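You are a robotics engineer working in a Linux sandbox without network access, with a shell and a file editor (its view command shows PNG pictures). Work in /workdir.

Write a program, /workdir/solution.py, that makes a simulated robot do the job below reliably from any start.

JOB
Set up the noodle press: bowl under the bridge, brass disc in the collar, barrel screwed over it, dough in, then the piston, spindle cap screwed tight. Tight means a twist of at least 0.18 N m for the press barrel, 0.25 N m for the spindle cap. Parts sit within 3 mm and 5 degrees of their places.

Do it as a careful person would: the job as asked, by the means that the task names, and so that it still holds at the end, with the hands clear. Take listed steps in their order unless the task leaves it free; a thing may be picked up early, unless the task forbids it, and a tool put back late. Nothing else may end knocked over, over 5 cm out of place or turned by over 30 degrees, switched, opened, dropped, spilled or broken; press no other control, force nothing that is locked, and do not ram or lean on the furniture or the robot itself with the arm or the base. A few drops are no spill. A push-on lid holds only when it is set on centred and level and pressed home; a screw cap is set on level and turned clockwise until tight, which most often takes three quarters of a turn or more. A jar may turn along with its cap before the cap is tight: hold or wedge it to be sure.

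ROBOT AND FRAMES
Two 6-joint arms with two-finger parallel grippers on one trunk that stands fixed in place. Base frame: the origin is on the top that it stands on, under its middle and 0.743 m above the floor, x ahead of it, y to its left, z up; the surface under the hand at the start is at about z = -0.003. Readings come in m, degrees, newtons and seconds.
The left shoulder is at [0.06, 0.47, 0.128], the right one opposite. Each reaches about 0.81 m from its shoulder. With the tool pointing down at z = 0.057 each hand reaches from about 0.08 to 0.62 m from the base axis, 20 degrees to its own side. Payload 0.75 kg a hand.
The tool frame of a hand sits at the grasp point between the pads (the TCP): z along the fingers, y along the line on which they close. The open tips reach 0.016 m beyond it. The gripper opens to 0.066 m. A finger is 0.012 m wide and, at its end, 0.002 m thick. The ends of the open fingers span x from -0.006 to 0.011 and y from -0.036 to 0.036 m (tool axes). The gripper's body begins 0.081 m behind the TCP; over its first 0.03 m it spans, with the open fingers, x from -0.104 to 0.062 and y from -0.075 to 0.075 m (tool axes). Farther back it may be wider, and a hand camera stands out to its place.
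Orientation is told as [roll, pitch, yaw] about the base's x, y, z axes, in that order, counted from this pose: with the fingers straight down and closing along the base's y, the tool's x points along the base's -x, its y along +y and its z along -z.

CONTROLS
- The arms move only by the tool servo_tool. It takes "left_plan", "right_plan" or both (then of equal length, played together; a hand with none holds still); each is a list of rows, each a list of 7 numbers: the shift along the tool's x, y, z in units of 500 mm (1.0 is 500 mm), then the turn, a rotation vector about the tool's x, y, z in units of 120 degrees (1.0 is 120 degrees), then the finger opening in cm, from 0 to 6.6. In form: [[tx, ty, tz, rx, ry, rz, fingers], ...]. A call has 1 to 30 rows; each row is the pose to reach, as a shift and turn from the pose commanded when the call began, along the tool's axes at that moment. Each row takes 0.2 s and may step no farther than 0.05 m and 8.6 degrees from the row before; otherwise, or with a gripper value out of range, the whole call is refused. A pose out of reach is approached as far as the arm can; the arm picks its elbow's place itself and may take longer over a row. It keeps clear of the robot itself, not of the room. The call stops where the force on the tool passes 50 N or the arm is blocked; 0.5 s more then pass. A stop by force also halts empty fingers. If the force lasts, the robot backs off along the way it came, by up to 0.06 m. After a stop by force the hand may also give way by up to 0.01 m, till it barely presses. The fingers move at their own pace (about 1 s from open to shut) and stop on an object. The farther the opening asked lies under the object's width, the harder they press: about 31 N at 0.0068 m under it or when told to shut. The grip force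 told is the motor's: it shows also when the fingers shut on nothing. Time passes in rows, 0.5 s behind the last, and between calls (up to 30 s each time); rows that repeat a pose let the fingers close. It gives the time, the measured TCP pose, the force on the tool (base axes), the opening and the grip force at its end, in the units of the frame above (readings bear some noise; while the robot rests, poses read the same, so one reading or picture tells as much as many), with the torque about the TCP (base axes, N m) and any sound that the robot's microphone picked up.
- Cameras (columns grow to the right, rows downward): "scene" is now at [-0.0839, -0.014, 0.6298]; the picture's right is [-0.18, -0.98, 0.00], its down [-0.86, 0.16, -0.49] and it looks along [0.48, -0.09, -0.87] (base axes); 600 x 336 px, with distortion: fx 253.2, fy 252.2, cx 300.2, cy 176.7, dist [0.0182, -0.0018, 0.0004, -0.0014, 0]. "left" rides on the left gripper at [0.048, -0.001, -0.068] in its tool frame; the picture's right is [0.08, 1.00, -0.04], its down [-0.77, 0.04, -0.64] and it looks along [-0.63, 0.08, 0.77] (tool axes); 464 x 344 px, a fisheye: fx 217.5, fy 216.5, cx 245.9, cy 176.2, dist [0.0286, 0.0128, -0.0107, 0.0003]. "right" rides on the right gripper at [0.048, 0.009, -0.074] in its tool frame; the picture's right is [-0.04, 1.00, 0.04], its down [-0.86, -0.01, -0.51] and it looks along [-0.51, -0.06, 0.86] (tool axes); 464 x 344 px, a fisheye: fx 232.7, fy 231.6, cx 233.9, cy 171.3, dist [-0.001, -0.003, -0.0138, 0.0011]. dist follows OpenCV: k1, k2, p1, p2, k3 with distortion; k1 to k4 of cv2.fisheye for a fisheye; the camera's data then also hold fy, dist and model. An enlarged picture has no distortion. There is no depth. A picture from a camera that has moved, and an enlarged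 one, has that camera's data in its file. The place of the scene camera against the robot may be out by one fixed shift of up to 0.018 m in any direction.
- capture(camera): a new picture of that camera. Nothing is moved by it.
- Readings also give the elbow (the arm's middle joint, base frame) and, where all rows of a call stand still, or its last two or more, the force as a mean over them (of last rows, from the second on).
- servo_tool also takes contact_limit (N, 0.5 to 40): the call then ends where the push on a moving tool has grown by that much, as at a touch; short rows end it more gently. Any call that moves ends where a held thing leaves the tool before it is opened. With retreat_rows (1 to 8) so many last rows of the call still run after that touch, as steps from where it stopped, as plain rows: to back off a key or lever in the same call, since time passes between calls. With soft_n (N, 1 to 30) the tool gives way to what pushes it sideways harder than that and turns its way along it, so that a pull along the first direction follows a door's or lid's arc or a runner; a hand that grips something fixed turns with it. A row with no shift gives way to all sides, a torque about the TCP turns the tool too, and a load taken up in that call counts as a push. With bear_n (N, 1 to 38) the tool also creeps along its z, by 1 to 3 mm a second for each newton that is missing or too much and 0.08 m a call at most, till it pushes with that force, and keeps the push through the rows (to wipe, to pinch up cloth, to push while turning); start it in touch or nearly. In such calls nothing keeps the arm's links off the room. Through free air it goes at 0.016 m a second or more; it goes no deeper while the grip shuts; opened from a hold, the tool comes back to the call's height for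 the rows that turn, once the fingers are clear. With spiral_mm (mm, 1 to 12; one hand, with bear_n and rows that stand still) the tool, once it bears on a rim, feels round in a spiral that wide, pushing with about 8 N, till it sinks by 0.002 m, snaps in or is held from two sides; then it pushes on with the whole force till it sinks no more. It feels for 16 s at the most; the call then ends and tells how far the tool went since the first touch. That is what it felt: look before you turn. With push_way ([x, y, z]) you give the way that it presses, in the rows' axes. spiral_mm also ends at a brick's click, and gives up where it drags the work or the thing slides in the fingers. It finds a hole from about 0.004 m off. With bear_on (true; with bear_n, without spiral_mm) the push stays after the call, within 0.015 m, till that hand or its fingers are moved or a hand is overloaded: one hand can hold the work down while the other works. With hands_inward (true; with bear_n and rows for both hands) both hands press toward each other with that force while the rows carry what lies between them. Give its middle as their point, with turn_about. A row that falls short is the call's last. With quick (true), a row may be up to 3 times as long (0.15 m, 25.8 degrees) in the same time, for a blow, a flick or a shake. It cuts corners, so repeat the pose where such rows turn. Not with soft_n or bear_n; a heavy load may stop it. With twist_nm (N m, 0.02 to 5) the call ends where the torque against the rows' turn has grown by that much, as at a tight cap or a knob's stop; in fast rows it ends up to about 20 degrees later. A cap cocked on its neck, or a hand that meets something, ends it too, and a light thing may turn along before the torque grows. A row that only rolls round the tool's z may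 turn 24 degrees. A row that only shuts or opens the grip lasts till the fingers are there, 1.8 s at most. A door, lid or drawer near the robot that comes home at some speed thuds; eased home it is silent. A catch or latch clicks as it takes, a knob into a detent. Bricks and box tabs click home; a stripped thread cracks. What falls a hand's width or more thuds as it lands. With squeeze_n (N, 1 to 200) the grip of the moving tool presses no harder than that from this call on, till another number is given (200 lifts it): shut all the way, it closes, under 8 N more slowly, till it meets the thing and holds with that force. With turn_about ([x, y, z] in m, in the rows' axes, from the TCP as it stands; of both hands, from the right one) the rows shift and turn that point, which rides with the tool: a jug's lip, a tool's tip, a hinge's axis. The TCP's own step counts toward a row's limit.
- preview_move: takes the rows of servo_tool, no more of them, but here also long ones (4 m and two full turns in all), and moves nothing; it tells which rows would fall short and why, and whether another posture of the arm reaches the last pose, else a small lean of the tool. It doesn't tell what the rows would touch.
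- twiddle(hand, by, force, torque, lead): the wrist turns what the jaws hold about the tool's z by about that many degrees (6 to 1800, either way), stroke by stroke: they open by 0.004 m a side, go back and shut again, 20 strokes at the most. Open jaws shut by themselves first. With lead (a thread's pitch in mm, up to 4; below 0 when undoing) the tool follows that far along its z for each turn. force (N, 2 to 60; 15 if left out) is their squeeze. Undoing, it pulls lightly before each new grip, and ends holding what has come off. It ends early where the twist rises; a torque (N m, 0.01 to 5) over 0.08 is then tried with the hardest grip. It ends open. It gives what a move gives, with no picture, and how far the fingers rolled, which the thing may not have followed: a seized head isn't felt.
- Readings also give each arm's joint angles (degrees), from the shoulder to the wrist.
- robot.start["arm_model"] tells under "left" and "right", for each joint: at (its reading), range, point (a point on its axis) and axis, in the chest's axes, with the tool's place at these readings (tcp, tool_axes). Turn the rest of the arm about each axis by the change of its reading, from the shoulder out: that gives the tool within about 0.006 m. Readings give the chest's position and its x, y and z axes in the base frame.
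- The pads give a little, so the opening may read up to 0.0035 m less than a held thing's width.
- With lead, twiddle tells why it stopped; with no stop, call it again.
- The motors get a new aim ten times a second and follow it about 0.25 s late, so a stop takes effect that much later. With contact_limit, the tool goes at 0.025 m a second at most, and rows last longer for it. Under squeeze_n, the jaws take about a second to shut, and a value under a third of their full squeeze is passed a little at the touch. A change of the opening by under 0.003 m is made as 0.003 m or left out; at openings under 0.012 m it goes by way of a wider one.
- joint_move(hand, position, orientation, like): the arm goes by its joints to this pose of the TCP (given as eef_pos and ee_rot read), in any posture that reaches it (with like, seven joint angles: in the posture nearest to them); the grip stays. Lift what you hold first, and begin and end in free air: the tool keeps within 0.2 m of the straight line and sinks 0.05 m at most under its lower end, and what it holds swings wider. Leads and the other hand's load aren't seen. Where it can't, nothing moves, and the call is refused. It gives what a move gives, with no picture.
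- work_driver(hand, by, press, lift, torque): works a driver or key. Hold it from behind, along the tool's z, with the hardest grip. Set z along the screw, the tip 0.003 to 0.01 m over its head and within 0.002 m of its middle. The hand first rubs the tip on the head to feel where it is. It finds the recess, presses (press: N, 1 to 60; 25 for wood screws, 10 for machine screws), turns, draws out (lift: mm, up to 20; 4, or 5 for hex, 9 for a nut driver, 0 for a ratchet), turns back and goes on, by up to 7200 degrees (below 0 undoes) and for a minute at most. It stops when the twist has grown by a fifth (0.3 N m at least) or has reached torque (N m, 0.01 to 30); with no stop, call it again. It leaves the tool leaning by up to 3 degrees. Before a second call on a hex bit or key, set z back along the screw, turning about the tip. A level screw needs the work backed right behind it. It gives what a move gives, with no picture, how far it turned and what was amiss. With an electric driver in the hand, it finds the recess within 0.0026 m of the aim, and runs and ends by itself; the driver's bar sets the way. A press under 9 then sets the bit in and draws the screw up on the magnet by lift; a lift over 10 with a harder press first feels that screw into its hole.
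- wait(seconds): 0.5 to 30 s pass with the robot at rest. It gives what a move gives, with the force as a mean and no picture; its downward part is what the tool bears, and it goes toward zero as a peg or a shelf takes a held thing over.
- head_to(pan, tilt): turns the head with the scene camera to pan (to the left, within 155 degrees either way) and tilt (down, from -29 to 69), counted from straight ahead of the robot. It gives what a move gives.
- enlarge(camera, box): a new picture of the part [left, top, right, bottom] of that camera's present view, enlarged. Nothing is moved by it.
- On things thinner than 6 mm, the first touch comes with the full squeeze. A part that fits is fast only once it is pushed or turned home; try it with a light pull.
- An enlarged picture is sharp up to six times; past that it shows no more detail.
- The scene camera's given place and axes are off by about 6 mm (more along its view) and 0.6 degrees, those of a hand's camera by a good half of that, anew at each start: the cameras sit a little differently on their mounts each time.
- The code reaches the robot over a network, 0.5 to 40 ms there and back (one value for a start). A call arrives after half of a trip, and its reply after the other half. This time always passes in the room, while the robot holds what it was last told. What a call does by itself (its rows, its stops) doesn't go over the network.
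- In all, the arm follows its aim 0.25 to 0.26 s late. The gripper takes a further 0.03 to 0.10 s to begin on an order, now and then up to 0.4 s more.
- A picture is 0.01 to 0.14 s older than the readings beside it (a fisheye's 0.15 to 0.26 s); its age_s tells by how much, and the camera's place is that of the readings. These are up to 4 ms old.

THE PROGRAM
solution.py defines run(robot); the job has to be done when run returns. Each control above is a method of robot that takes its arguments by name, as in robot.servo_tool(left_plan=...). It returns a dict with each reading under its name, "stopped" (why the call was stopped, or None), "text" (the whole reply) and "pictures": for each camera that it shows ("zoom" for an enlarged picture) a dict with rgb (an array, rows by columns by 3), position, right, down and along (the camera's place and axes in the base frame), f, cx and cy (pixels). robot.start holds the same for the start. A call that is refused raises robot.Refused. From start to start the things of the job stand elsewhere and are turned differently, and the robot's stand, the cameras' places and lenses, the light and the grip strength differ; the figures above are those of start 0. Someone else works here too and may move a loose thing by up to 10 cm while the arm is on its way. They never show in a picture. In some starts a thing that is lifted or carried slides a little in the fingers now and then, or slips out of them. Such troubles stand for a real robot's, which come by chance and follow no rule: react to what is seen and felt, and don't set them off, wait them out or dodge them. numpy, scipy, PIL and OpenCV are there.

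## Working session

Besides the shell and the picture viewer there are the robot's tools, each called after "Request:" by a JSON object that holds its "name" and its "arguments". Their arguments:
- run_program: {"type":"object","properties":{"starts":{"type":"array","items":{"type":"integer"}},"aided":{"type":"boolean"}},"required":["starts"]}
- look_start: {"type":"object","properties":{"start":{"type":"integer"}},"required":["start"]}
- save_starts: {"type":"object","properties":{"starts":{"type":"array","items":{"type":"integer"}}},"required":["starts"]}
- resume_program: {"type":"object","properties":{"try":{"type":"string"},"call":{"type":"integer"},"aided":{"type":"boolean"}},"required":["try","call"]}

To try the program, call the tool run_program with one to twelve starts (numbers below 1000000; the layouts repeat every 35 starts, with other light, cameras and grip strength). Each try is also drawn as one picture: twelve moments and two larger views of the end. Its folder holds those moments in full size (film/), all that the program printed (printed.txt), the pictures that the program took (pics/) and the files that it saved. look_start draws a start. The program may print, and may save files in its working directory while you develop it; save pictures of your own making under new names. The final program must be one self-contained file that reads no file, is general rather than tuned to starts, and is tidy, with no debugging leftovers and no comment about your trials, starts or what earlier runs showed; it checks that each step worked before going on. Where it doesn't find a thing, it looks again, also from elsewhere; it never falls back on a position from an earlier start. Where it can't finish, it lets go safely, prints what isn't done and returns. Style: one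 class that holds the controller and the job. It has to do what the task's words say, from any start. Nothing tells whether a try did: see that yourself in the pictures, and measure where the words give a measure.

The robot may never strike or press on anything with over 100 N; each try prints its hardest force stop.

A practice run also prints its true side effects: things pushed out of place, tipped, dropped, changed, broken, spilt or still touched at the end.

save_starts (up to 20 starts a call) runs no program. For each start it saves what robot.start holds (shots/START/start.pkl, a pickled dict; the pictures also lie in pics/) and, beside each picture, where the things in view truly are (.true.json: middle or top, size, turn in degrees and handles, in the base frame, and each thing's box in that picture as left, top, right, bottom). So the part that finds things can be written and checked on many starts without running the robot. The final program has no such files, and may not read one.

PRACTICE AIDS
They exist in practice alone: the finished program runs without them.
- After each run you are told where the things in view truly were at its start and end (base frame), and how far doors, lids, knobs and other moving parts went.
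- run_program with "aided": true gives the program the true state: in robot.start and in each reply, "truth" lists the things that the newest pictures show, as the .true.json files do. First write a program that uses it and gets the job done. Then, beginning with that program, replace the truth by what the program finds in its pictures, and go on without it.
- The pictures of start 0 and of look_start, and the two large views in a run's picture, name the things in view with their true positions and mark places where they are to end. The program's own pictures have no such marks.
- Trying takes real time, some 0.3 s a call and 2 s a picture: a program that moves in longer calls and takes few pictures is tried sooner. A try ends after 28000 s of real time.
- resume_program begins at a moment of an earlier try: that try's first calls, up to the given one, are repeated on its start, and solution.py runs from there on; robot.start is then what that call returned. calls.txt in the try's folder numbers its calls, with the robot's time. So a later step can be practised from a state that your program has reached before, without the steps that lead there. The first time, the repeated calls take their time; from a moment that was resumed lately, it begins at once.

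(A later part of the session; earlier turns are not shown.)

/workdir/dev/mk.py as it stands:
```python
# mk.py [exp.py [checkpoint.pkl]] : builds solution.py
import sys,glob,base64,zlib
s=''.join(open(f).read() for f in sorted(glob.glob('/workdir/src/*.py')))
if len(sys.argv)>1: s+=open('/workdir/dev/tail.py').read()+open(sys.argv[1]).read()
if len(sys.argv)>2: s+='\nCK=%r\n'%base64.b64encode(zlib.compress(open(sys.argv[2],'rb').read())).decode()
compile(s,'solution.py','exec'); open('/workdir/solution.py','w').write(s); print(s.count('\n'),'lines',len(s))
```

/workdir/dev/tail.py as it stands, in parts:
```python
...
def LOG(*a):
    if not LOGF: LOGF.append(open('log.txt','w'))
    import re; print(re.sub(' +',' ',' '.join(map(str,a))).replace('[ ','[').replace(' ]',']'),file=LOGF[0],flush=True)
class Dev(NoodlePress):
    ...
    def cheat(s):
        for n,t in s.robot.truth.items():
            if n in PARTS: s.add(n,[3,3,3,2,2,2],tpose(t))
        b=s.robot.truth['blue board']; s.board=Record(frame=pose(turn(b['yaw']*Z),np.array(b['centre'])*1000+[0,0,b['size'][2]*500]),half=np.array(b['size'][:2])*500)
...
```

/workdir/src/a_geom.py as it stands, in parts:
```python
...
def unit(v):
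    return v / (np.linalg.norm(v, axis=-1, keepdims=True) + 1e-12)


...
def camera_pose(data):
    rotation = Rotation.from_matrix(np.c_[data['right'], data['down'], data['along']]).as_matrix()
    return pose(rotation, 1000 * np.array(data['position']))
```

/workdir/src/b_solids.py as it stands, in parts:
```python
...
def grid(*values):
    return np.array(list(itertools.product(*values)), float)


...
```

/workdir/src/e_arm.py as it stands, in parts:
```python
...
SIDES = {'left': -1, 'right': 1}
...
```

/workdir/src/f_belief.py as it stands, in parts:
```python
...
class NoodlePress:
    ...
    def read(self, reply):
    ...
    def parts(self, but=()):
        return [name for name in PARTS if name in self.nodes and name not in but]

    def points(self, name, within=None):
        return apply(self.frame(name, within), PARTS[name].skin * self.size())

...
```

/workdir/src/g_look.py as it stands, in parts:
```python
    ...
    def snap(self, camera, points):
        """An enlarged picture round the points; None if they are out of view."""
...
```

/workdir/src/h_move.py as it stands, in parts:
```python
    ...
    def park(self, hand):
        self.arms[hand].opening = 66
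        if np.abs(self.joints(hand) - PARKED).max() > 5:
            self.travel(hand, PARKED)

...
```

```bash
cd /workdir && cat dev/mont.py dev/base.py; ls shots/0 shots/0/pics; cat shots/0/pics/*scene.true.json | head -c 5000; cat shots/0/pics/*scene.json; ls runs/011_start0; cat runs/011_start0/log.txt | head -120
```

```text
import sys, cv2, numpy as np
def mont(files, out, cols=3, scale=1.0, labels=None):
    ims=[cv2.imread(f) if isinstance(f,str) else f for f in files]
    ims=[cv2.resize(i,None,fx=scale,fy=scale,interpolation=cv2.INTER_CUBIC if scale>1 else cv2.INTER_AREA) for i in ims]
    h=max(i.shape[0] for i in ims); w=max(i.shape[1] for i in ims)
    rows=(len(ims)+cols-1)//cols
    M=np.zeros((rows*h,cols*w,3),np.uint8)
    for k,i in enumerate(ims):
        i=i.copy()
        l=labels[k] if labels else (files[k].split('/')[-1] if isinstance(files[k],str) else str(k))
        cv2.putText(i,str(l),(4,14),0,0.5,(0,255,255),1,cv2.LINE_AA)
        M[k//cols*h:k//cols*h+i.shape[0],k%cols*w:k%cols*w+i.shape[1]]=i
    cv2.imwrite(out,M)
if __name__=='__main__':
    mont(sys.argv[4:],sys.argv[1],int(sys.argv[2]),float(sys.argv[3]))
import pickle, numpy as np, time, cv2
from scipy.spatial.transform import Rotation as Rot
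np.set_printoptions(suppress=True, precision=4, linewidth=200)
DOWN=np.diag([-1.,1.,-1.])
def pose(R,p):
    T=np.eye(4); T[:3,:3]=R; T[:3,3]=p; return T
def rpy(r,p,y): return Rot.from_euler('xyz',[r,p,y],degrees=True).as_matrix()@DOWN
def read(r,h): return pose(rpy(*r[h+'_ee_rot']),r[h+'_eef_pos'])
def diff(A,B):
    return np.r_[(A[:3,3]-B[:3,3])*1000, np.degrees(Rot.from_matrix(A[:3,:3]@B[:3,:3].T).as_rotvec())].round(1)
class Dev:
    def __init__(s,robot):
        s.r=robot; s.last=robot.start
        s.cmd={h:read(s.last,h) for h in('left','right')}; s.w={'left':6.6,'right':6.6}; s.log=[]
    def go(s,h,T,w=None,step=0.04,ang=7,hold=0,say=True,**kw):
        if w is not None: s.w[h]=w
        while True:
            D=np.linalg.inv(s.cmd[h])@T
            rv=Rot.from_matrix(D[:3,:3]).as_rotvec(); t=D[:3,3]
            n=max(1,int(np.ceil(max(np.linalg.norm(t)/step,np.degrees(np.linalg.norm(rv))/ang))))
            m=min(n,30-hold)
            rows=[[*(t*k/n/0.5),*(np.degrees(rv)*k/n/120),s.w[h]] for k in range(1,m+1)]
            rows+=[rows[-1]]*hold
            t0=time.time()
            r=s.r.servo_tool(**{h+'_plan':[[float(x) for x in q] for q in rows]},**kw); s.last=r
            s.cmd[h]=s.cmd[h]@pose(Rot.from_rotvec(rv*m/n).as_matrix(),t*m/n)
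            if say: print(h,'t',r['time'],'err',diff(read(r,h),s.cmd[h]),'F',r[h+'_contact_force'],'q',r[h+'_joint angles'],'w',r[h+'_width'],r['stopped'],'%.1fs'%(time.time()-t0))
            if m==n or r['stopped']: return r
    def snap(s,cam,box=None,tag=''):
        r=s.r.capture(camera=cam) if box is None else s.r.enlarge(camera=cam,box=[int(b) for b in box])
        p=r['pictures'][cam if box is None else 'zoom']
        s.log.append(dict(cam=cam,tag=tag,pic=p,truth=r.get('truth'),state={k:v for k,v in s.last.items() if k not in('pictures','truth','text')},cmd={k:v.copy() for k,v in s.cmd.items()}))
        return p
    def save(s,name='log.pkl'): pickle.dump(s.log,open(name,'wb'))
shots/0:
pics
start.pkl

shots/0/pics:
000_left.json
000_left.png
000_left.true.json
000_right.json
000_right.png
000_right.true.json
000_scene.json
000_scene.png
000_scene.true.json
{"time_s": 0.0, "things": [{"name": "noodle press stand", "centre": [0.188, -0.08, 0.051], "size": [0.177, 0.115, 0.088], "yaw": 43.0, "tilt": 0, "foot_top_z": [0.007, 0.094], "box": [267, 172, 348, 243]}, {"name": "blue-rimmed bowl", "centre": [0.157, -0.283, 0.028], "size": [0.102, 0.1, 0.042], "yaw": 125.0, "tilt": 0, "foot_top_z": [0.007, 0.049], "box": [369, 180, 412, 218]}, {"name": "press bridge", "centre": [0.39, -0.171, 0.015], "size": [0.164, 0.054, 0.017], "yaw": 63.0, "tilt": 0, "foot_top_z": [0.007, 0.024], "box": [296, 127, 353, 155]}, {"name": "brass noodle disc", "centre": [0.457, 0.087, 0.014], "size": [0.042, 0.042, 0.014], "yaw": -85.0, "tilt": 0, "foot_top_z": [0.007, 0.021], "box": [230, 128, 244, 141]}, {"name": "rice dough roll", "centre": [0.359, 0.248, 0.027], "size": [0.039, 0.039, 0.041], "yaw": 150.0, "tilt": 0, "foot_top_z": [0.007, 0.048], "box": [169, 157, 188, 176]}, {"name":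 "green piston", "centre": [0.505, 0.23, 0.018], "size": [0.042, 0.042, 0.022], "yaw": 15.0, "tilt": 0, "foot_top_z": [0.007, 0.029], "box": [181, 121, 197, 135]}, {"name": "press barrel", "centre": [0.245, 0.125, 0.032], "size": [0.055, 0.054, 0.084], "yaw": 83.0, "tilt": 93, "foot_top_z": [0.004, 0.061], "box": [212, 177, 236, 215]}, {"name": "spindle cap", "centre": [0.27, 0.309, 0.017], "size": [0.078, 0.055, 0.101], "yaw": -94.0, "tilt": 101, "foot_top_z": [-0.027, 0.061], "box": [138, 179, 169, 222]}, {"name": "blue board", "centre": [0.308, -0.058, 0.002], "size": [0.672, 0.346, 0.01], "yaw": 80.0, "tilt": 0, "foot_top_z": [-0.003, 0.007], "box": [156, 123, 424, 230]}, {"name": "slotted steel disc", "centre": [0.419, 0.003, 0.014], "size": [0.042, 0.042, 0.014], "yaw": 80.0, "tilt": 0, "foot_top_z": [0.007, 0.021], "box": [259, 134, 273, 147]}]}{"position": [-0.0839, -0.014, 0.6298], "right": [-0.1816, -0.9834, 0.0], "down": [-0.8581, 0.1584, -0.4884], "along": [0.4803, -0.0887, -0.8726], "f": 253.2, "cx": 300.2, "cy": 176.7, "fy": 252.2, "dist": [0.0182, -0.0018, 0.0004, -0.0014, 0], "model": "radial", "age_s": 0.095}calls.txt
ck_128_barrel.pkl
ck_164_screw.pkl
ck_23_bowl.pkl
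ck_56_bridge.pkl
ck_92_disc.pkl
film
film.png
fits.pkl
log.txt
moves.pkl
pics
printed.txt
solution.py
  1 move left n4 t1.6 [-16.  -14.9  -4.9] miss [-0.5 -0.1  0.  -0.1 -0.1 -0.1] F [-5.7, 8.0, -6.1] w 66.1 
  2 move left n4 t3.1 [31.7 30.9 10. ] miss [ 2.  -0.7 -2.8  0.4  0.6  0. ] F [7.1, -8.6, 5.3] w 66.1 
  3 move left n4 t4.6 [-33.2 -30.1  -7.2] miss [ 0.3  0.4 -0.1  0.1 -0.   0.1] F [-4.9, 6.3, -4.6] w 66.1 
== 3 t4.6 real3 cpu1 left [0.05 0.94 0.73 0.3  0.45 0.05]
  4 move right n4 t6.2 [-15.8  15.3  -4.3] miss [-1.2  0.1 -0.8 -0.1  0.   0.2] F [-6.3, -7.9, -4.7] w 66.1 
  5 move right n4 t7.7 [ 32.  -31.5   9.6] miss [ 0.9  0.3 -3.8 -0.2  0.5 -0.2] F [6.7, 8.6, 4.1] w 66.1 
  6 move right n4 t9.2 [-31.7  31.1  -5. ] miss [-1.8  0.1 -1.7 -0.2 -0.2  0.3] F [-5.2, -6.6, -4.4] w 66.1 
== 6 t9.2 real5 cpu1 right [0.05 0.81 0.55 0.35 0.29 0.15]
  7 move left n14 t12.8 [ 25.9 329.8  -9.6] miss [-1.3  2.3 -1.3 -0.9 -0.2 -0.1] F [6.6, -1.0, 3.6] w 66.1 
  8 move right n14 t16.3 [  30.9 -324.8   42.9] miss [-1.9 -2.6 -0.3  0.7 -0.1 -0.3] F [6.1, 0.8, 5.0] w 66.1 
  9 move left n13 t19.8 [ -89.8 -337.3  -42.9] miss [ 0.9 -1.4 -8.2  1.   0.6  0.2] F [0.1, -0.3, 2.2] w 66.1 
  10 look left stand sc 0.67 sh 1.00 odd 4 d [  5.9 -11.4  16.7   0.8  -0.5   1.6] err [ 0.07 -1.   -1.08] tilt 0.1/0 0.31s
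  11 move left n26 t26.1 [ -48.  -186.   -86.2] miss [ 1.6 -1.   1.8  0.6 -1.1 -0.2] F [-4.8, 13.6, -3.2] w 66.1 
  12 look left stand sc 0.77 sh 0.83 odd 3 d [-1.1  3.  -8.6  1.3  0.7 -0.4] err [ 0.39 -1.74 -1.1 ] tilt 0.4/0 0.26s
  13 move left n20 t31.2 [-119.2  185.1   77.3] miss [ 1.   4.7  2.  -1.3 -0.4  0.1] F [-1.3, -5.4, 0.6] w 66.1 
  14 look left stand sc 0.66 sh 1.00 odd 8 d [ 2.6  5.  -2.6 -0.3 -0.6  0.2] err [ 0.3  -2.79 -0.63] tilt 0.3/0 0.33s
  16 move left n41 t41.3 [254.  336.6  56.1] miss [-0.4  1.7 -1.9 -1.   0.2 -0.1] F [-4.9, 0.2, -5.0] w 66.1 
== 16 t41.3 real25 cpu2 left 0.9609729611826241 [-0.49  0.03 -0.35  1.61  0.16  0.09 -0.    0.   -0.   -0.   -0.    0.  ] [ 1.46  1.22  0.73 -0.22  0.02 -0.02] [1.29 1.22 2.2  0.21 0.25 0.3 ]
  17 move right n11 t44.5 [ 19.7 257.3 -44.7] miss [ 1.9  2.1 -1.7 -0.3  0.7  0.2] F [-8.3, -3.7, -1.8] w 66.1 
  18 look right stand sc 0.69 sh 1.00 odd 6 d [17.2 12.1  4.6 -1.5 -0.4  4.5] err [ 0.24 -2.86  0.19] tilt 0.4/0 0.30s
  19 move right n18 t49.3 [-226.8   10.9  -54.1] miss [ 1.8 -2.2  0.8  0.5 -1.3 -0.2] F [-0.2, 5.3, 2.8] w 66.1 
  20 look right stand sc 0.70 sh 1.00 odd 3 d [ 4.5  8.3  3.3 -1.3  0.3  0.5] err [-0.94 -2.48 -0.99] tilt 0.3/0 0.28s
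  21 move right n26 t55.6 [69.6 19.1 22.5] miss [-3.3  2.3 -4.9 -0.6  0.7  0.2] F [-3.2, -4.0, -2.6] w 66.1 
  22 look right stand sc 0.77 sh 1.00 odd 1 d [ 2.   0.7  1.2 -0.2  0.   0.1] err [-0.96 -2.8  -1.1 ] tilt 0.4/0 0.29s
  23 move right n16 t59.9 [ 142.2 -282.2   84.6] miss [-0.1 -1.8  1.1  0.7 -0.  -0.2] F [0.7, 0.8, -4.3] w 66.1 
== 23 t59.9 real38 cpu3 right 0.961329602859522 [ 0.22 -0.1   0.53 -1.62  0.43 -4.32  0.   -0.   -0.    0.    0.   -0.  ] [ 0.48 -1.16  0.63  0.24  0.23 -0.08] [0.86 0.84 1.83 0.18 0.18 0.3 ]
== 23 t59.9 real38 cpu3 checkpoint bowl
== 23 t59.9 real39 cpu4 bowl 0.2259538421764435 right
  24 move right n14 t64.3 [-249.1  194.3 -160.7] miss [ 4.3 -2.6 -3.7 -1.  -1.   0.1] F [-0.2, 1.9, 3.5] w 66.1 
  25 look right bowl sc 0.70 sh 0.92 odd 1 d [ 0.6 -3.2 -0.8 -0.1 -0.1  0.1] err [-1.18 -1.82 -0.91] tilt 0.3/0 0.23s
  26 move right n2 t65.7 [  1.3  -3.1 -21.2] miss [-0.8  1.3  1.   0.3 -0.1  0.1] F [-0.8, 0.1, 2.1] w 16.7 
  27 move right n1 t66.6 [ 0.9 -1.2 -1. ] miss [-1.3 -0.5 -0.9 -0.3  0.5  0.1] F [0.3, 1.5, 3.2] w 16.7 
  28 look right bowl sc 0.67 sh 0.78 odd 1 d [ 0.5 -0.3 -0.6  0.1  0.1  0.1] err [-1.52 -1.88 -0.86] tilt 0.2/0 0.07s
  29 move right n4 t68.3 [  9.8  -3.3 -27.6] miss [ 0.7  0.9  0.1 -0.3 -0.2  0.2] F [-0.4, 0.2, 4.4] w 16.7 
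  30 move right n1 t69.2 [-0.7 -0.9 -0. ] miss [-1.3  0.4  1.9  1.   0.3 -0.6] F [-0.2, 5.1, -1.1] w 16.7 
  31 move right n1 t70.2 [ 1.3 -0.4 -1.9] miss [ 2.  -0.7 -1.4 -0.8 -0.4  0.5] F [0.1, -5.4, -1.4] w 16.7 
  32 grip right 0.0 -> 3.4 31.0
  33 move right n5 t73.4 [-0.4 -0.  40.1] miss [-2.5 -1.1  1.7  0.8 -0.  -0.6] F [0.7, -0.6, -6.0] w 3.4 
  34 look right bowl sc 0.70 sh 0.58 odd 1 d [-2.  -1.1 -1.5 -0.  -2.1  1.1] err [-2.32 -1.19 -0.13] tilt 1.9/2 0.21s
  35 move right n11 t76.9 [ 29.4 186.5   5.1] miss [ 2.1  0.6 -6.2 -0.9 -0.1  0.3] F [-0.1, -7.4, -1.0] w 3.4 
  36 move left n17 t81.3 [ -12.  -445.4 -163. ] miss [ 6.1  0.1 -6.5  1.2 -0.3  0.4] F [-7.4, 5.5, 1.2] w 66.1 
  37 look left stand sc 0.56 sh 0.85 odd 6 d [-0.9  2.  -1.5 -0.3  0.5  0.2] err [-0.26 -2.39  0.09] tilt 0.1/0 0.29s
  37 look left bowl sc 0.68 sh 0.88 odd 7 d [ 1.6  1.8 -1.5 -0.4 -1.  -0.4] err [ 0.71 -1.39 -0.09] tilt 1.9/1 0.28s
  38 look right stand sc 0.72 sh 0.42 odd 11 d [-2.8  1.5  0.6 -0.1 -0.1 -0.3] err [-0.19 -2.29 -0.04] tilt 0.1/0 0.06s
  38 look right bowl sc 0.63 sh 0.59 odd 5 d [ 0.4  0.  -0.4 -0.7 -0.3  0.3] err [-1.06 -2.46 -0.58] tilt 1.7/1 0.07s
  39 move right n3 t83.4 [ -2.3  -0.9 -11.8] miss [ 0.3 -0.4  0.4  0.   0.1 -0.2] F [0.7, 7.6, -1.9] w 3.4 
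  40 look left stand sc 0.56 sh 0.80 odd 14 d [ 0.9 -0.6 -0.4  0.   0.6  0.3] err [-0.06 -2.33  0.06] tilt 0.2/0 0.07s
  40 look left bowl sc 0.68 sh 0.87 odd 4 d [ 0.8  1.1 -1.7 -0.4  0.1 -0.2] err [-0.09 -1.07 -0.41] tilt 0.2/1 0.07s
  41 look right stand sc 0.78 sh 0.35 odd 5 d [-0.7  0.6  0.3  0.1  0.2 -0. ] err [-0.17 -2.22  0.09] tilt 0.2/0 0.06s
  41 look right bowl sc 0.60 sh 0.58 odd 6 d [ 0.2  0.  -0.3 -0.8 -0.3  0.3] err [-1.02 -1.72 -0.77] tilt 0.3/1 0.07s
  42 move right n2 t84.9 [-0.3 -0.  -7.2] miss [-0.5  0.  -0.7 -0.  -0.  -0.1] F [0.3, 1.6, 2.6] w 3.4 
  43 move right n1 t85.8 [ 0.5 -0.   0.7] miss [-1.9 -2.3 -0.9 -0.7  0.4  0.2] F [0.3, 5.5, -4.5] w 3.4 
  44 move right n1 t86.8 [1.9 2.3 0.9] miss [ 1.5  2.4  2.4  0.6 -0.6  0.1] F [0.0, 0.8, -5.0] w 3.4 
  45 look left stand sc 0.55 sh 0.79 odd 5 d [ 0.2 -0.4  0.   0.   0.4  0.2] err [-0.07 -2.26  0.14] tilt 0.2/0 0.07s
  45 look left bowl sc 0.67 sh 0.85 odd 2 d [ 0.5  0.9 -1.2 -0.3 -0.  -0.1] err [ 0.14 -1.93  0.31] tilt 0.8/2 0.08s
  46 look right stand sc 0.76 sh 0.37 odd 5 d [-0.7  0.3  0.2  0.2  0.2 -0. ] err [-0.16 -2.18  0.19] tilt 0.2/0 0.06s
  46 look right bowl sc 0.60 sh 0.58 odd 5 d [ 0.3  0.1 -0.3 -0.8 -0.3  0.2] err [-0.7  -2.48  0.03] tilt 1.0/2 0.07s
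  47 move right n1 t88.1 [-1.3 -2.8 -3.2] miss [-2.1  2.1  1.9  0.5  0.4 -0.2] F [0.2, 7.8, -2.8] w 3.4 
  48 move right n1 t89.0 [ 2.1 -2.1 -1.9] miss [ 0.8  0.3 -0.3 -0.3 -0.3  0.9] F [-0.6, 1.3, 3.0] w 3.4 
  49 move right n1 t89.9 [-0.8 -0.3  0.3] miss [-1.4 -0.5 -0.6  0.1  0.4 -0.3] F [0.1, 7.8, -2.4] w 3.4 
  50 look left stand sc 0.58 sh 0.76 odd 3 d [-0.  -0.4  0.3  0.   0.3  0.1] err [-0.09 -2.21  0.21] tilt 0.2/0 0.07s
  50 look left bowl sc 0.65 sh 0.82 odd 8 d [ 0.5  1.9 -1.4 -0.1 -0.1  0. ] err [ 0.16 -1.76 -0.27] tilt 0.4/1 0.08s
  51 move right n4 t91.7 [ 0.6  0.1 -9.2] miss [ 1.9 -0.7  1.7  0.1 -0.4 -0.2] F [-1.4, 2.1, 6.2] w 3.4 
  52 look left stand sc 0.59 sh 0.67 odd 3 d [-0.2 -0.4  0.5  0.   0.2  0.1] err [-0.13 -2.28  0.22] tilt 0.2/0 0.06s
  52 look left bowl sc 0.63 sh 0.79 odd 5 d [-0.1  1.3 -0.9 -0.3 -0.2  0.4] err [ 0.35 -1.93  0.29] tilt 0.5/1 0.07s
  53 grip right 10.9 -> 11.4 0.1
  54 move right n6 t95.1 [-17.7  -0.1  52.3] miss [ 1.8 -1.7  1.4  0.4 -0.1 -0.5] F [0.9, -0.3, -5.2] w 11.4 
  55 look left stand sc 0.59 sh 0.68 odd 2 d [ 0.1 -0.3  0.3  0.   0.2  0.1] err [-0.14 -2.36  0.23] tilt 0.2/0 0.06s
  55 look left bowl sc 0.63 sh 0.84 odd 1 d [ 0.4  0.3 -0.2 -0.  -1.2 -0.7] err [ 1.17 -1.3   0.13] tilt 1.0/0 0.25s
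  56 look right stand sc 0.75 sh 0.33 odd 3 d [-1.9  0.8  0.3 -0.  -0.1 -0.2] err [-0.16 -2.24  0.4 ] tilt 0.2/0 0.06s
  56 look right bowl sc 0.63 sh 0.80 odd 15 d [ 1.8 -1.1 -0.5 -0.8 -0.3  0.1] err [-0.44 -2.54 -0.5 ] tilt 0.9/0 0.07s
== 56 t95.1 real82 cpu7 checkpoint bridge
== 56 t95.1 real82 cpu8 bridge 1.6237149004432996 right
  57 move left n17 t99.9 [  5.8 445.2 170.6] miss [-5.   3.7 -0.3 -1.  -0.2 -0.1] F [5.9, -1.0, 1.9] w 66.1 
  58 move right n11 t102.9 [271.3 -84.4 -32.8] miss [ 0.1  3.  -3.8  0.2  0.9  0.1] F [-6.1, -5.2, 0.0] w 65.7 
  59 look right bridge sc 0.75 sh 0.92 odd 1 d [ 0.  -3.4 -2.5  0.1  0.5  0.4] err [-1.49 -2.76  0.3 ] tilt 0.5/0 0.28s
  60 move right n2 t104.3 [ -1.7  -6.4 -21.2] miss [-1.6 -0.3 -0.  -0.3  0.   0.2] F [0.9, 1.0, 2.6] w 65.7 
  61 move right n1 t105.3 [1.6 0.3 0. ] miss [-0.4  2.   0.8  0.3  0.   0.1] F [-6.7, -5.5, 0.1] w 65.7 
  62 look right bridge sc 0.75 sh 0.93 odd 3 d [ 0.9  1.1  0.2 -0.2 -0.   0.2] err [-1.62 -2.05  0.38] tilt 0.7/0 0.07s
  63 move right n4 t106.9 [  0.2  -0.7 -30.5] miss [-1.  -0.3 -0.8  0.1  0.  -0.1] F [0.6, 1.0, 2.5] w 65.7 
  64 move right n1 t107.8 [1.  0.2 0.8] miss [ 1.2 -0.4  0.8 -0.3 -0.2  0.4] F [-6.1, -5.4, -0.3] w 65.7 
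  65 move right n1 t108.8 [-1.2  0.4 -0.8] miss [-1.1  0.5 -0.1  0.2  0.3 -0.3] F [6.9, 6.9, -1.3] w 65.7 
  66 grip right 0.0 -> 53.6 30.6
  67 move right n5 t112.1 [-0.3  0.1 40.1] miss [-0.1 -1.9 -2.4 -0.5  0.2  0.2] F [-0.1, 0.5, -6.2] w 53.6 
  68 look right bridge sc 0.69 sh 0.88 odd 1 d [ 0.8 -1.2 -0.7  0.  -0.6 -0. ] err [-1.13 -3.69  0.06] tilt 0.4/1 0.28s
  69 move right n11 t115.4 [-201.1   91.4   81.6] miss [ 0.8 -3.6 -4.5 -0.9 -1.  -0.2] F [-0.7, -1.8, -0.8] w 53.6 
  70 move left n17 t119.8 [  -4.  -449.2  -91.2] miss [ 6.7 -2.2 -7.6  0.9 -0.1  0.4] F [-8.7, 7.5, -0.1] w 66.1 
  71 look left stand sc 0.74 sh 0.47 odd 6 d [-0.2 -0.6  0.6  0.1 -0.8 -0.5] err [-0.27 -2.12  0.  ] tilt 0.2/0 0.23s
  71 look left bridge sc 0.67 sh 0.92 odd 1 d [ 0.4  0.6 -1.3 -0.2 -0.3  0.4] err [-0.06 -1.6   0.77] tilt 1.6/1 0.08s
  72 look right stand sc 0.90 sh 0.06 odd 2 d [ 0.5  1.6  0.7 -0.4  0.   0.1] err [-0.48 -2.22 -0.11] tilt 0.2/0 0.05s
  72 look right bridge sc 0.70 sh 0.87 odd 1 d [-0.1 -0.1 -0.2  0.1  0.5  0.1] err [-0.53 -2.18  0.5 ] tilt 1.5/1 0.08s
  73 move right n3 t121.7 [ -0.5   3.7 -14.8] miss [-1.4  3.5  1.5  0.5  0.1  0.1] F [0.6, 2.2, 1.5] w 53.6 
  74 move right n1 t122.6 [ 1.4 -3.5 -1.5] miss [ 0.8 -1.4  0.5 -0.4 -0.4  0.1] F [2.3, 8.9, -1.8] w 53.6 
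  75 move right n1 t123.5 [-0.8  1.4 -0.5] miss [-1.   0.6 -0.4  0.5  0.4 -0.2] F [-0.4, 0.8, 1.7] w 53.6 
  76 look left stand sc 0.71 sh 0.47 odd 7 d [-0.2 -0.7 -0.5  0.  -0.4 -0.5] err [-0.53 -2.22 -0.18] tilt 0.2/0 0.06s
  76 look left bridge sc 0.67 sh 0.93 odd 2 d [ 0.5  0.7 -1.  -0.1 -0.1  0.2] err [-0.17 -2.32  0.13] tilt 0.7/1 0.08s
  77 look right stand sc 0.98 sh 0.05 odd 6 d [-1.6 -0.2  0.3 -0.  -0.2 -0.2] err [-0.5  -2.26 -0.08] tilt 0.2/0 0.05s
  77 look right bridge sc 0.71 sh 0.87 odd 3 d [ 0.4 -0.1 -0.3  0.1  0.6  0.4] err [-0.34 -1.98  0.38] tilt 0.8/1 0.08s
  78 move right n2 t125.0 [ 0.9 -1.3 -6.5] miss [ 1.8 -1.2 -0.9 -0.2 -0.3  0.2] F [0.4, 1.3, 1.4] w 53.6 
  79 move right n1 t126.0 [-1.8  1.2  0.9] miss [ 0.5  2.   0.3  0.3  0.2 -0.2] F [-1.4, -4.9, -2.3] w 53.6 
  80 move right n1 t126.9 [-0.5 -2.  -0.3] miss [ 1.5 -1.2 -1.  -0.3 -0.3  0.1] F [3.7, 9.5, -0.9] w 53.6 
  81 look left stand sc 0.71 sh 0.44 odd 3 d [-0.6 -0.2 -0.1 -0.  -0.5 -0.4] err [-0.47 -2.23 -0.08] tilt 0.2/0 0.06s
  81 look left bridge sc 0.66 sh 0.93 odd 2 d [ 0.7  0.6 -0.4 -0.1  0.1  0.2] err [ 0.63 -1.53  0.67] tilt 0.4/0 0.08s
  82 look right stand sc 0.91 sh 0.05 odd 2 d [-0.6 -0.1  0.2 -0.  -0.  -0.2] err [-0.46 -2.23 -0.01] tilt 0.2/0 0.05s
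  82 look right bridge sc 0.70 sh 0.87 odd 2 d [ 0.4 -0.1 -0.3  0.1  0.6  0.5] err [ 0.53 -1.34  0.8 ] tilt 0.3/0 0.08s
  83 move right n1 t128.2 [-1.8  1.   0.2] miss [-0.3 -0.8 -0.2  0.   0.2 -0.2] F [3.7, 8.4, -1.6] w 53.6 
  84 move right n1 t129.1 [0.3 0.8 0.2] miss [ 0.  -1.3 -0.6 -0.3 -0.   0.1] F [-3.3, -7.8, -3.6] w 53.6 
  85 move right n1 t130.0 [-0.   1.3  0.6] miss [ 0.   1.  -0.2  0.1  0.1  0.1] F [-2.0, -7.3, -2.3] w 53.6 
  86 look left stand sc 0.71 sh 0.44 odd 3 d [-0.8 -0.1 -0.1 -0.  -0.6 -0.4] err [-0.44 -2.19 -0.02] tilt 0.2/0 0.06s
  86 look left bridge sc 0.67 sh 0.95 odd 1 d [-0.3  0.3  0.2 -0.2 -0.1  0.2] err [ 0.79 -1.55 -0.13] tilt 0.2/0 0.08s
  87 move right n10 t133.0 [  0.   -0.6 -28.1] miss [ 0.7  0.5  2.2  0.4  0.1 -0.3] F [2.5, 4.3, 2.3] w 53.6 
  88 look left stand sc 0.70 sh 0.41 odd 1 d [-0.1 -0.  -0.1 -0.1 -0.2  0.1] err [-0.42 -2.19 -0.04] tilt 0.2/0 0.06s
  88 look left bridge sc 0.61 sh 0.90 odd 1 d [ 0.1  0.7 -1.1  0.   0.2  0. ] err [ 0.48 -0.4   0.21] tilt 0.6/1 0.08s
  89 grip right 61.5 -> 61.6 0.1
  90 move right n6 t136.4 [ 0.8 -1.5 55.1] miss [-1.5  0.5  2.9  0.3  0.   0.2] F [-0.8, 0.7, -4.7] w 61.6 
  91 look left stand sc 0.73 sh 0.41 odd 0 d [-0.3 -0.1 -0.  -0.  -0.  -0. ] err [-0.45 -2.22  0.02] tilt 0.1/0 0.06s
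  91 look left bridge sc 0.64 sh 0.97 odd 0 d [ 0.2  0.5 -0.5 -0.3 -0.3  0.5] err [ 0.98 -0.95  1.26] tilt 0.3/0 0.29s
  92 look right stand sc 0.88 sh 0.26 odd 4 d [ 1.   1.8  0.8 -0.1  0.2  0.2] err [-0.48 -2.15  0.1 ] tilt 0.2/0 0.06s
  92 look right bridge sc 0.74 sh 0.93 odd 11 d [-0.4 -2.3 -0.9  0.4  0.4  0.2] err [-0.44 -2.35  0.44] tilt 0.1/0 0.07s
== 92 t136.4 real128 cpu11 checkpoint disc
```

View /workdir/start0/pics/000_scene.png

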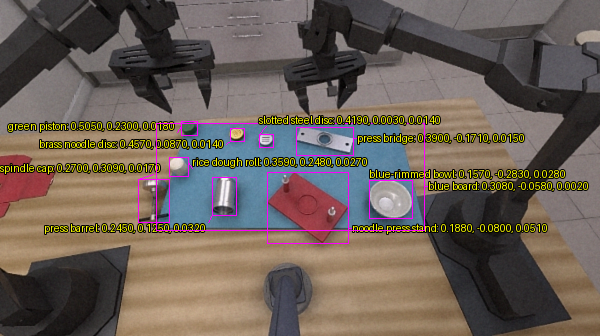

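```bash
cd /workdir && cat > /tmp/a.py <<'E'
import pickle,glob,numpy as np,json
P=[];C=[]
for n in list(range(35))+[39]:
    try: d=pickle.load(open(f'shots/{n}/start.pkl','rb'))
    except Exception as e: continue
    t=json.load(open(f'shots/{n}/pics/000_scene.true.json'))['things']
    P.append(d['head pan, tilt']+d['left_eef_pos']+d['right_eef_pos']+[d['pictures']['scene']['f']]+list(d['pictures']['scene']['position']))
    for x in t:
        if x['name'] not in('blue board',) and abs(x['centre'][1])<.55: C.append(x['centre']+x['foot_top_z'])
    if len(t)!=10: print(n,[ (x['name'],x['centre']) for x in t[9:]])
np.set_printoptions(suppress=True,precision=3,linewidth=200)
print(np.min(P,0),np.max(P,0)); print(np.min(C,0),np.max(C,0))
E
python3 /tmp/a.py | cut -c1-250
```

```text
13 [('slotted steel disc', [0.419, 0.031, 0.013]), ('red gift box left inner wall', [0.467, 0.707, -0.002])]
[-16.     51.2     0.287   0.022   0.219   0.266  -0.287   0.217 206.7    -0.094  -0.022   0.623] [ 18.9    66.5     0.405   0.354   0.317   0.367  -0.003   0.306 298.8    -0.07    0.029   0.644]
[ 0.092 -0.379  0.001 -0.033  0.008] [0.536 0.449 0.056 0.01  0.103]
```

```bash
cd /workdir && cat > dev/e4.py <<'E'
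def main(s):
    s.cheat()
    for h in SIDES: s.park(h)
    r=s.robot.head_to(pan=0,tilt=62); s.read(r); LOG(list(r.get('pictures',{})))
    r=s.robot.capture(camera='scene'); p=r['pictures']['scene']; out=dict(start={k:v for k,v in s.robot.start.items()},raw=p,truth=r['truth'],tiles=[],zoom={},last=s.robot.last)
    s.nodes['scene camera'].local=camera_pose(p)
    for x,y in grid((20,330),(-540,-180,180)): out['tiles'].append(vars(s.snap('scene',grid((x,x+310),(y,y+360),[0]))))
    for n in s.parts():
        P=s.points(n)[::7]; out['zoom'][n]=vars(s.snap('scene',P+25*unit(P-P.mean(0))))
    for v in out['tiles']+list(out['zoom'].values()): del v['smooth']
    pickle.dump(out,open('survey.pkl','wb'))
E
python3 dev/mk.py dev/e4.py
```

```text
1021 lines 53383
```

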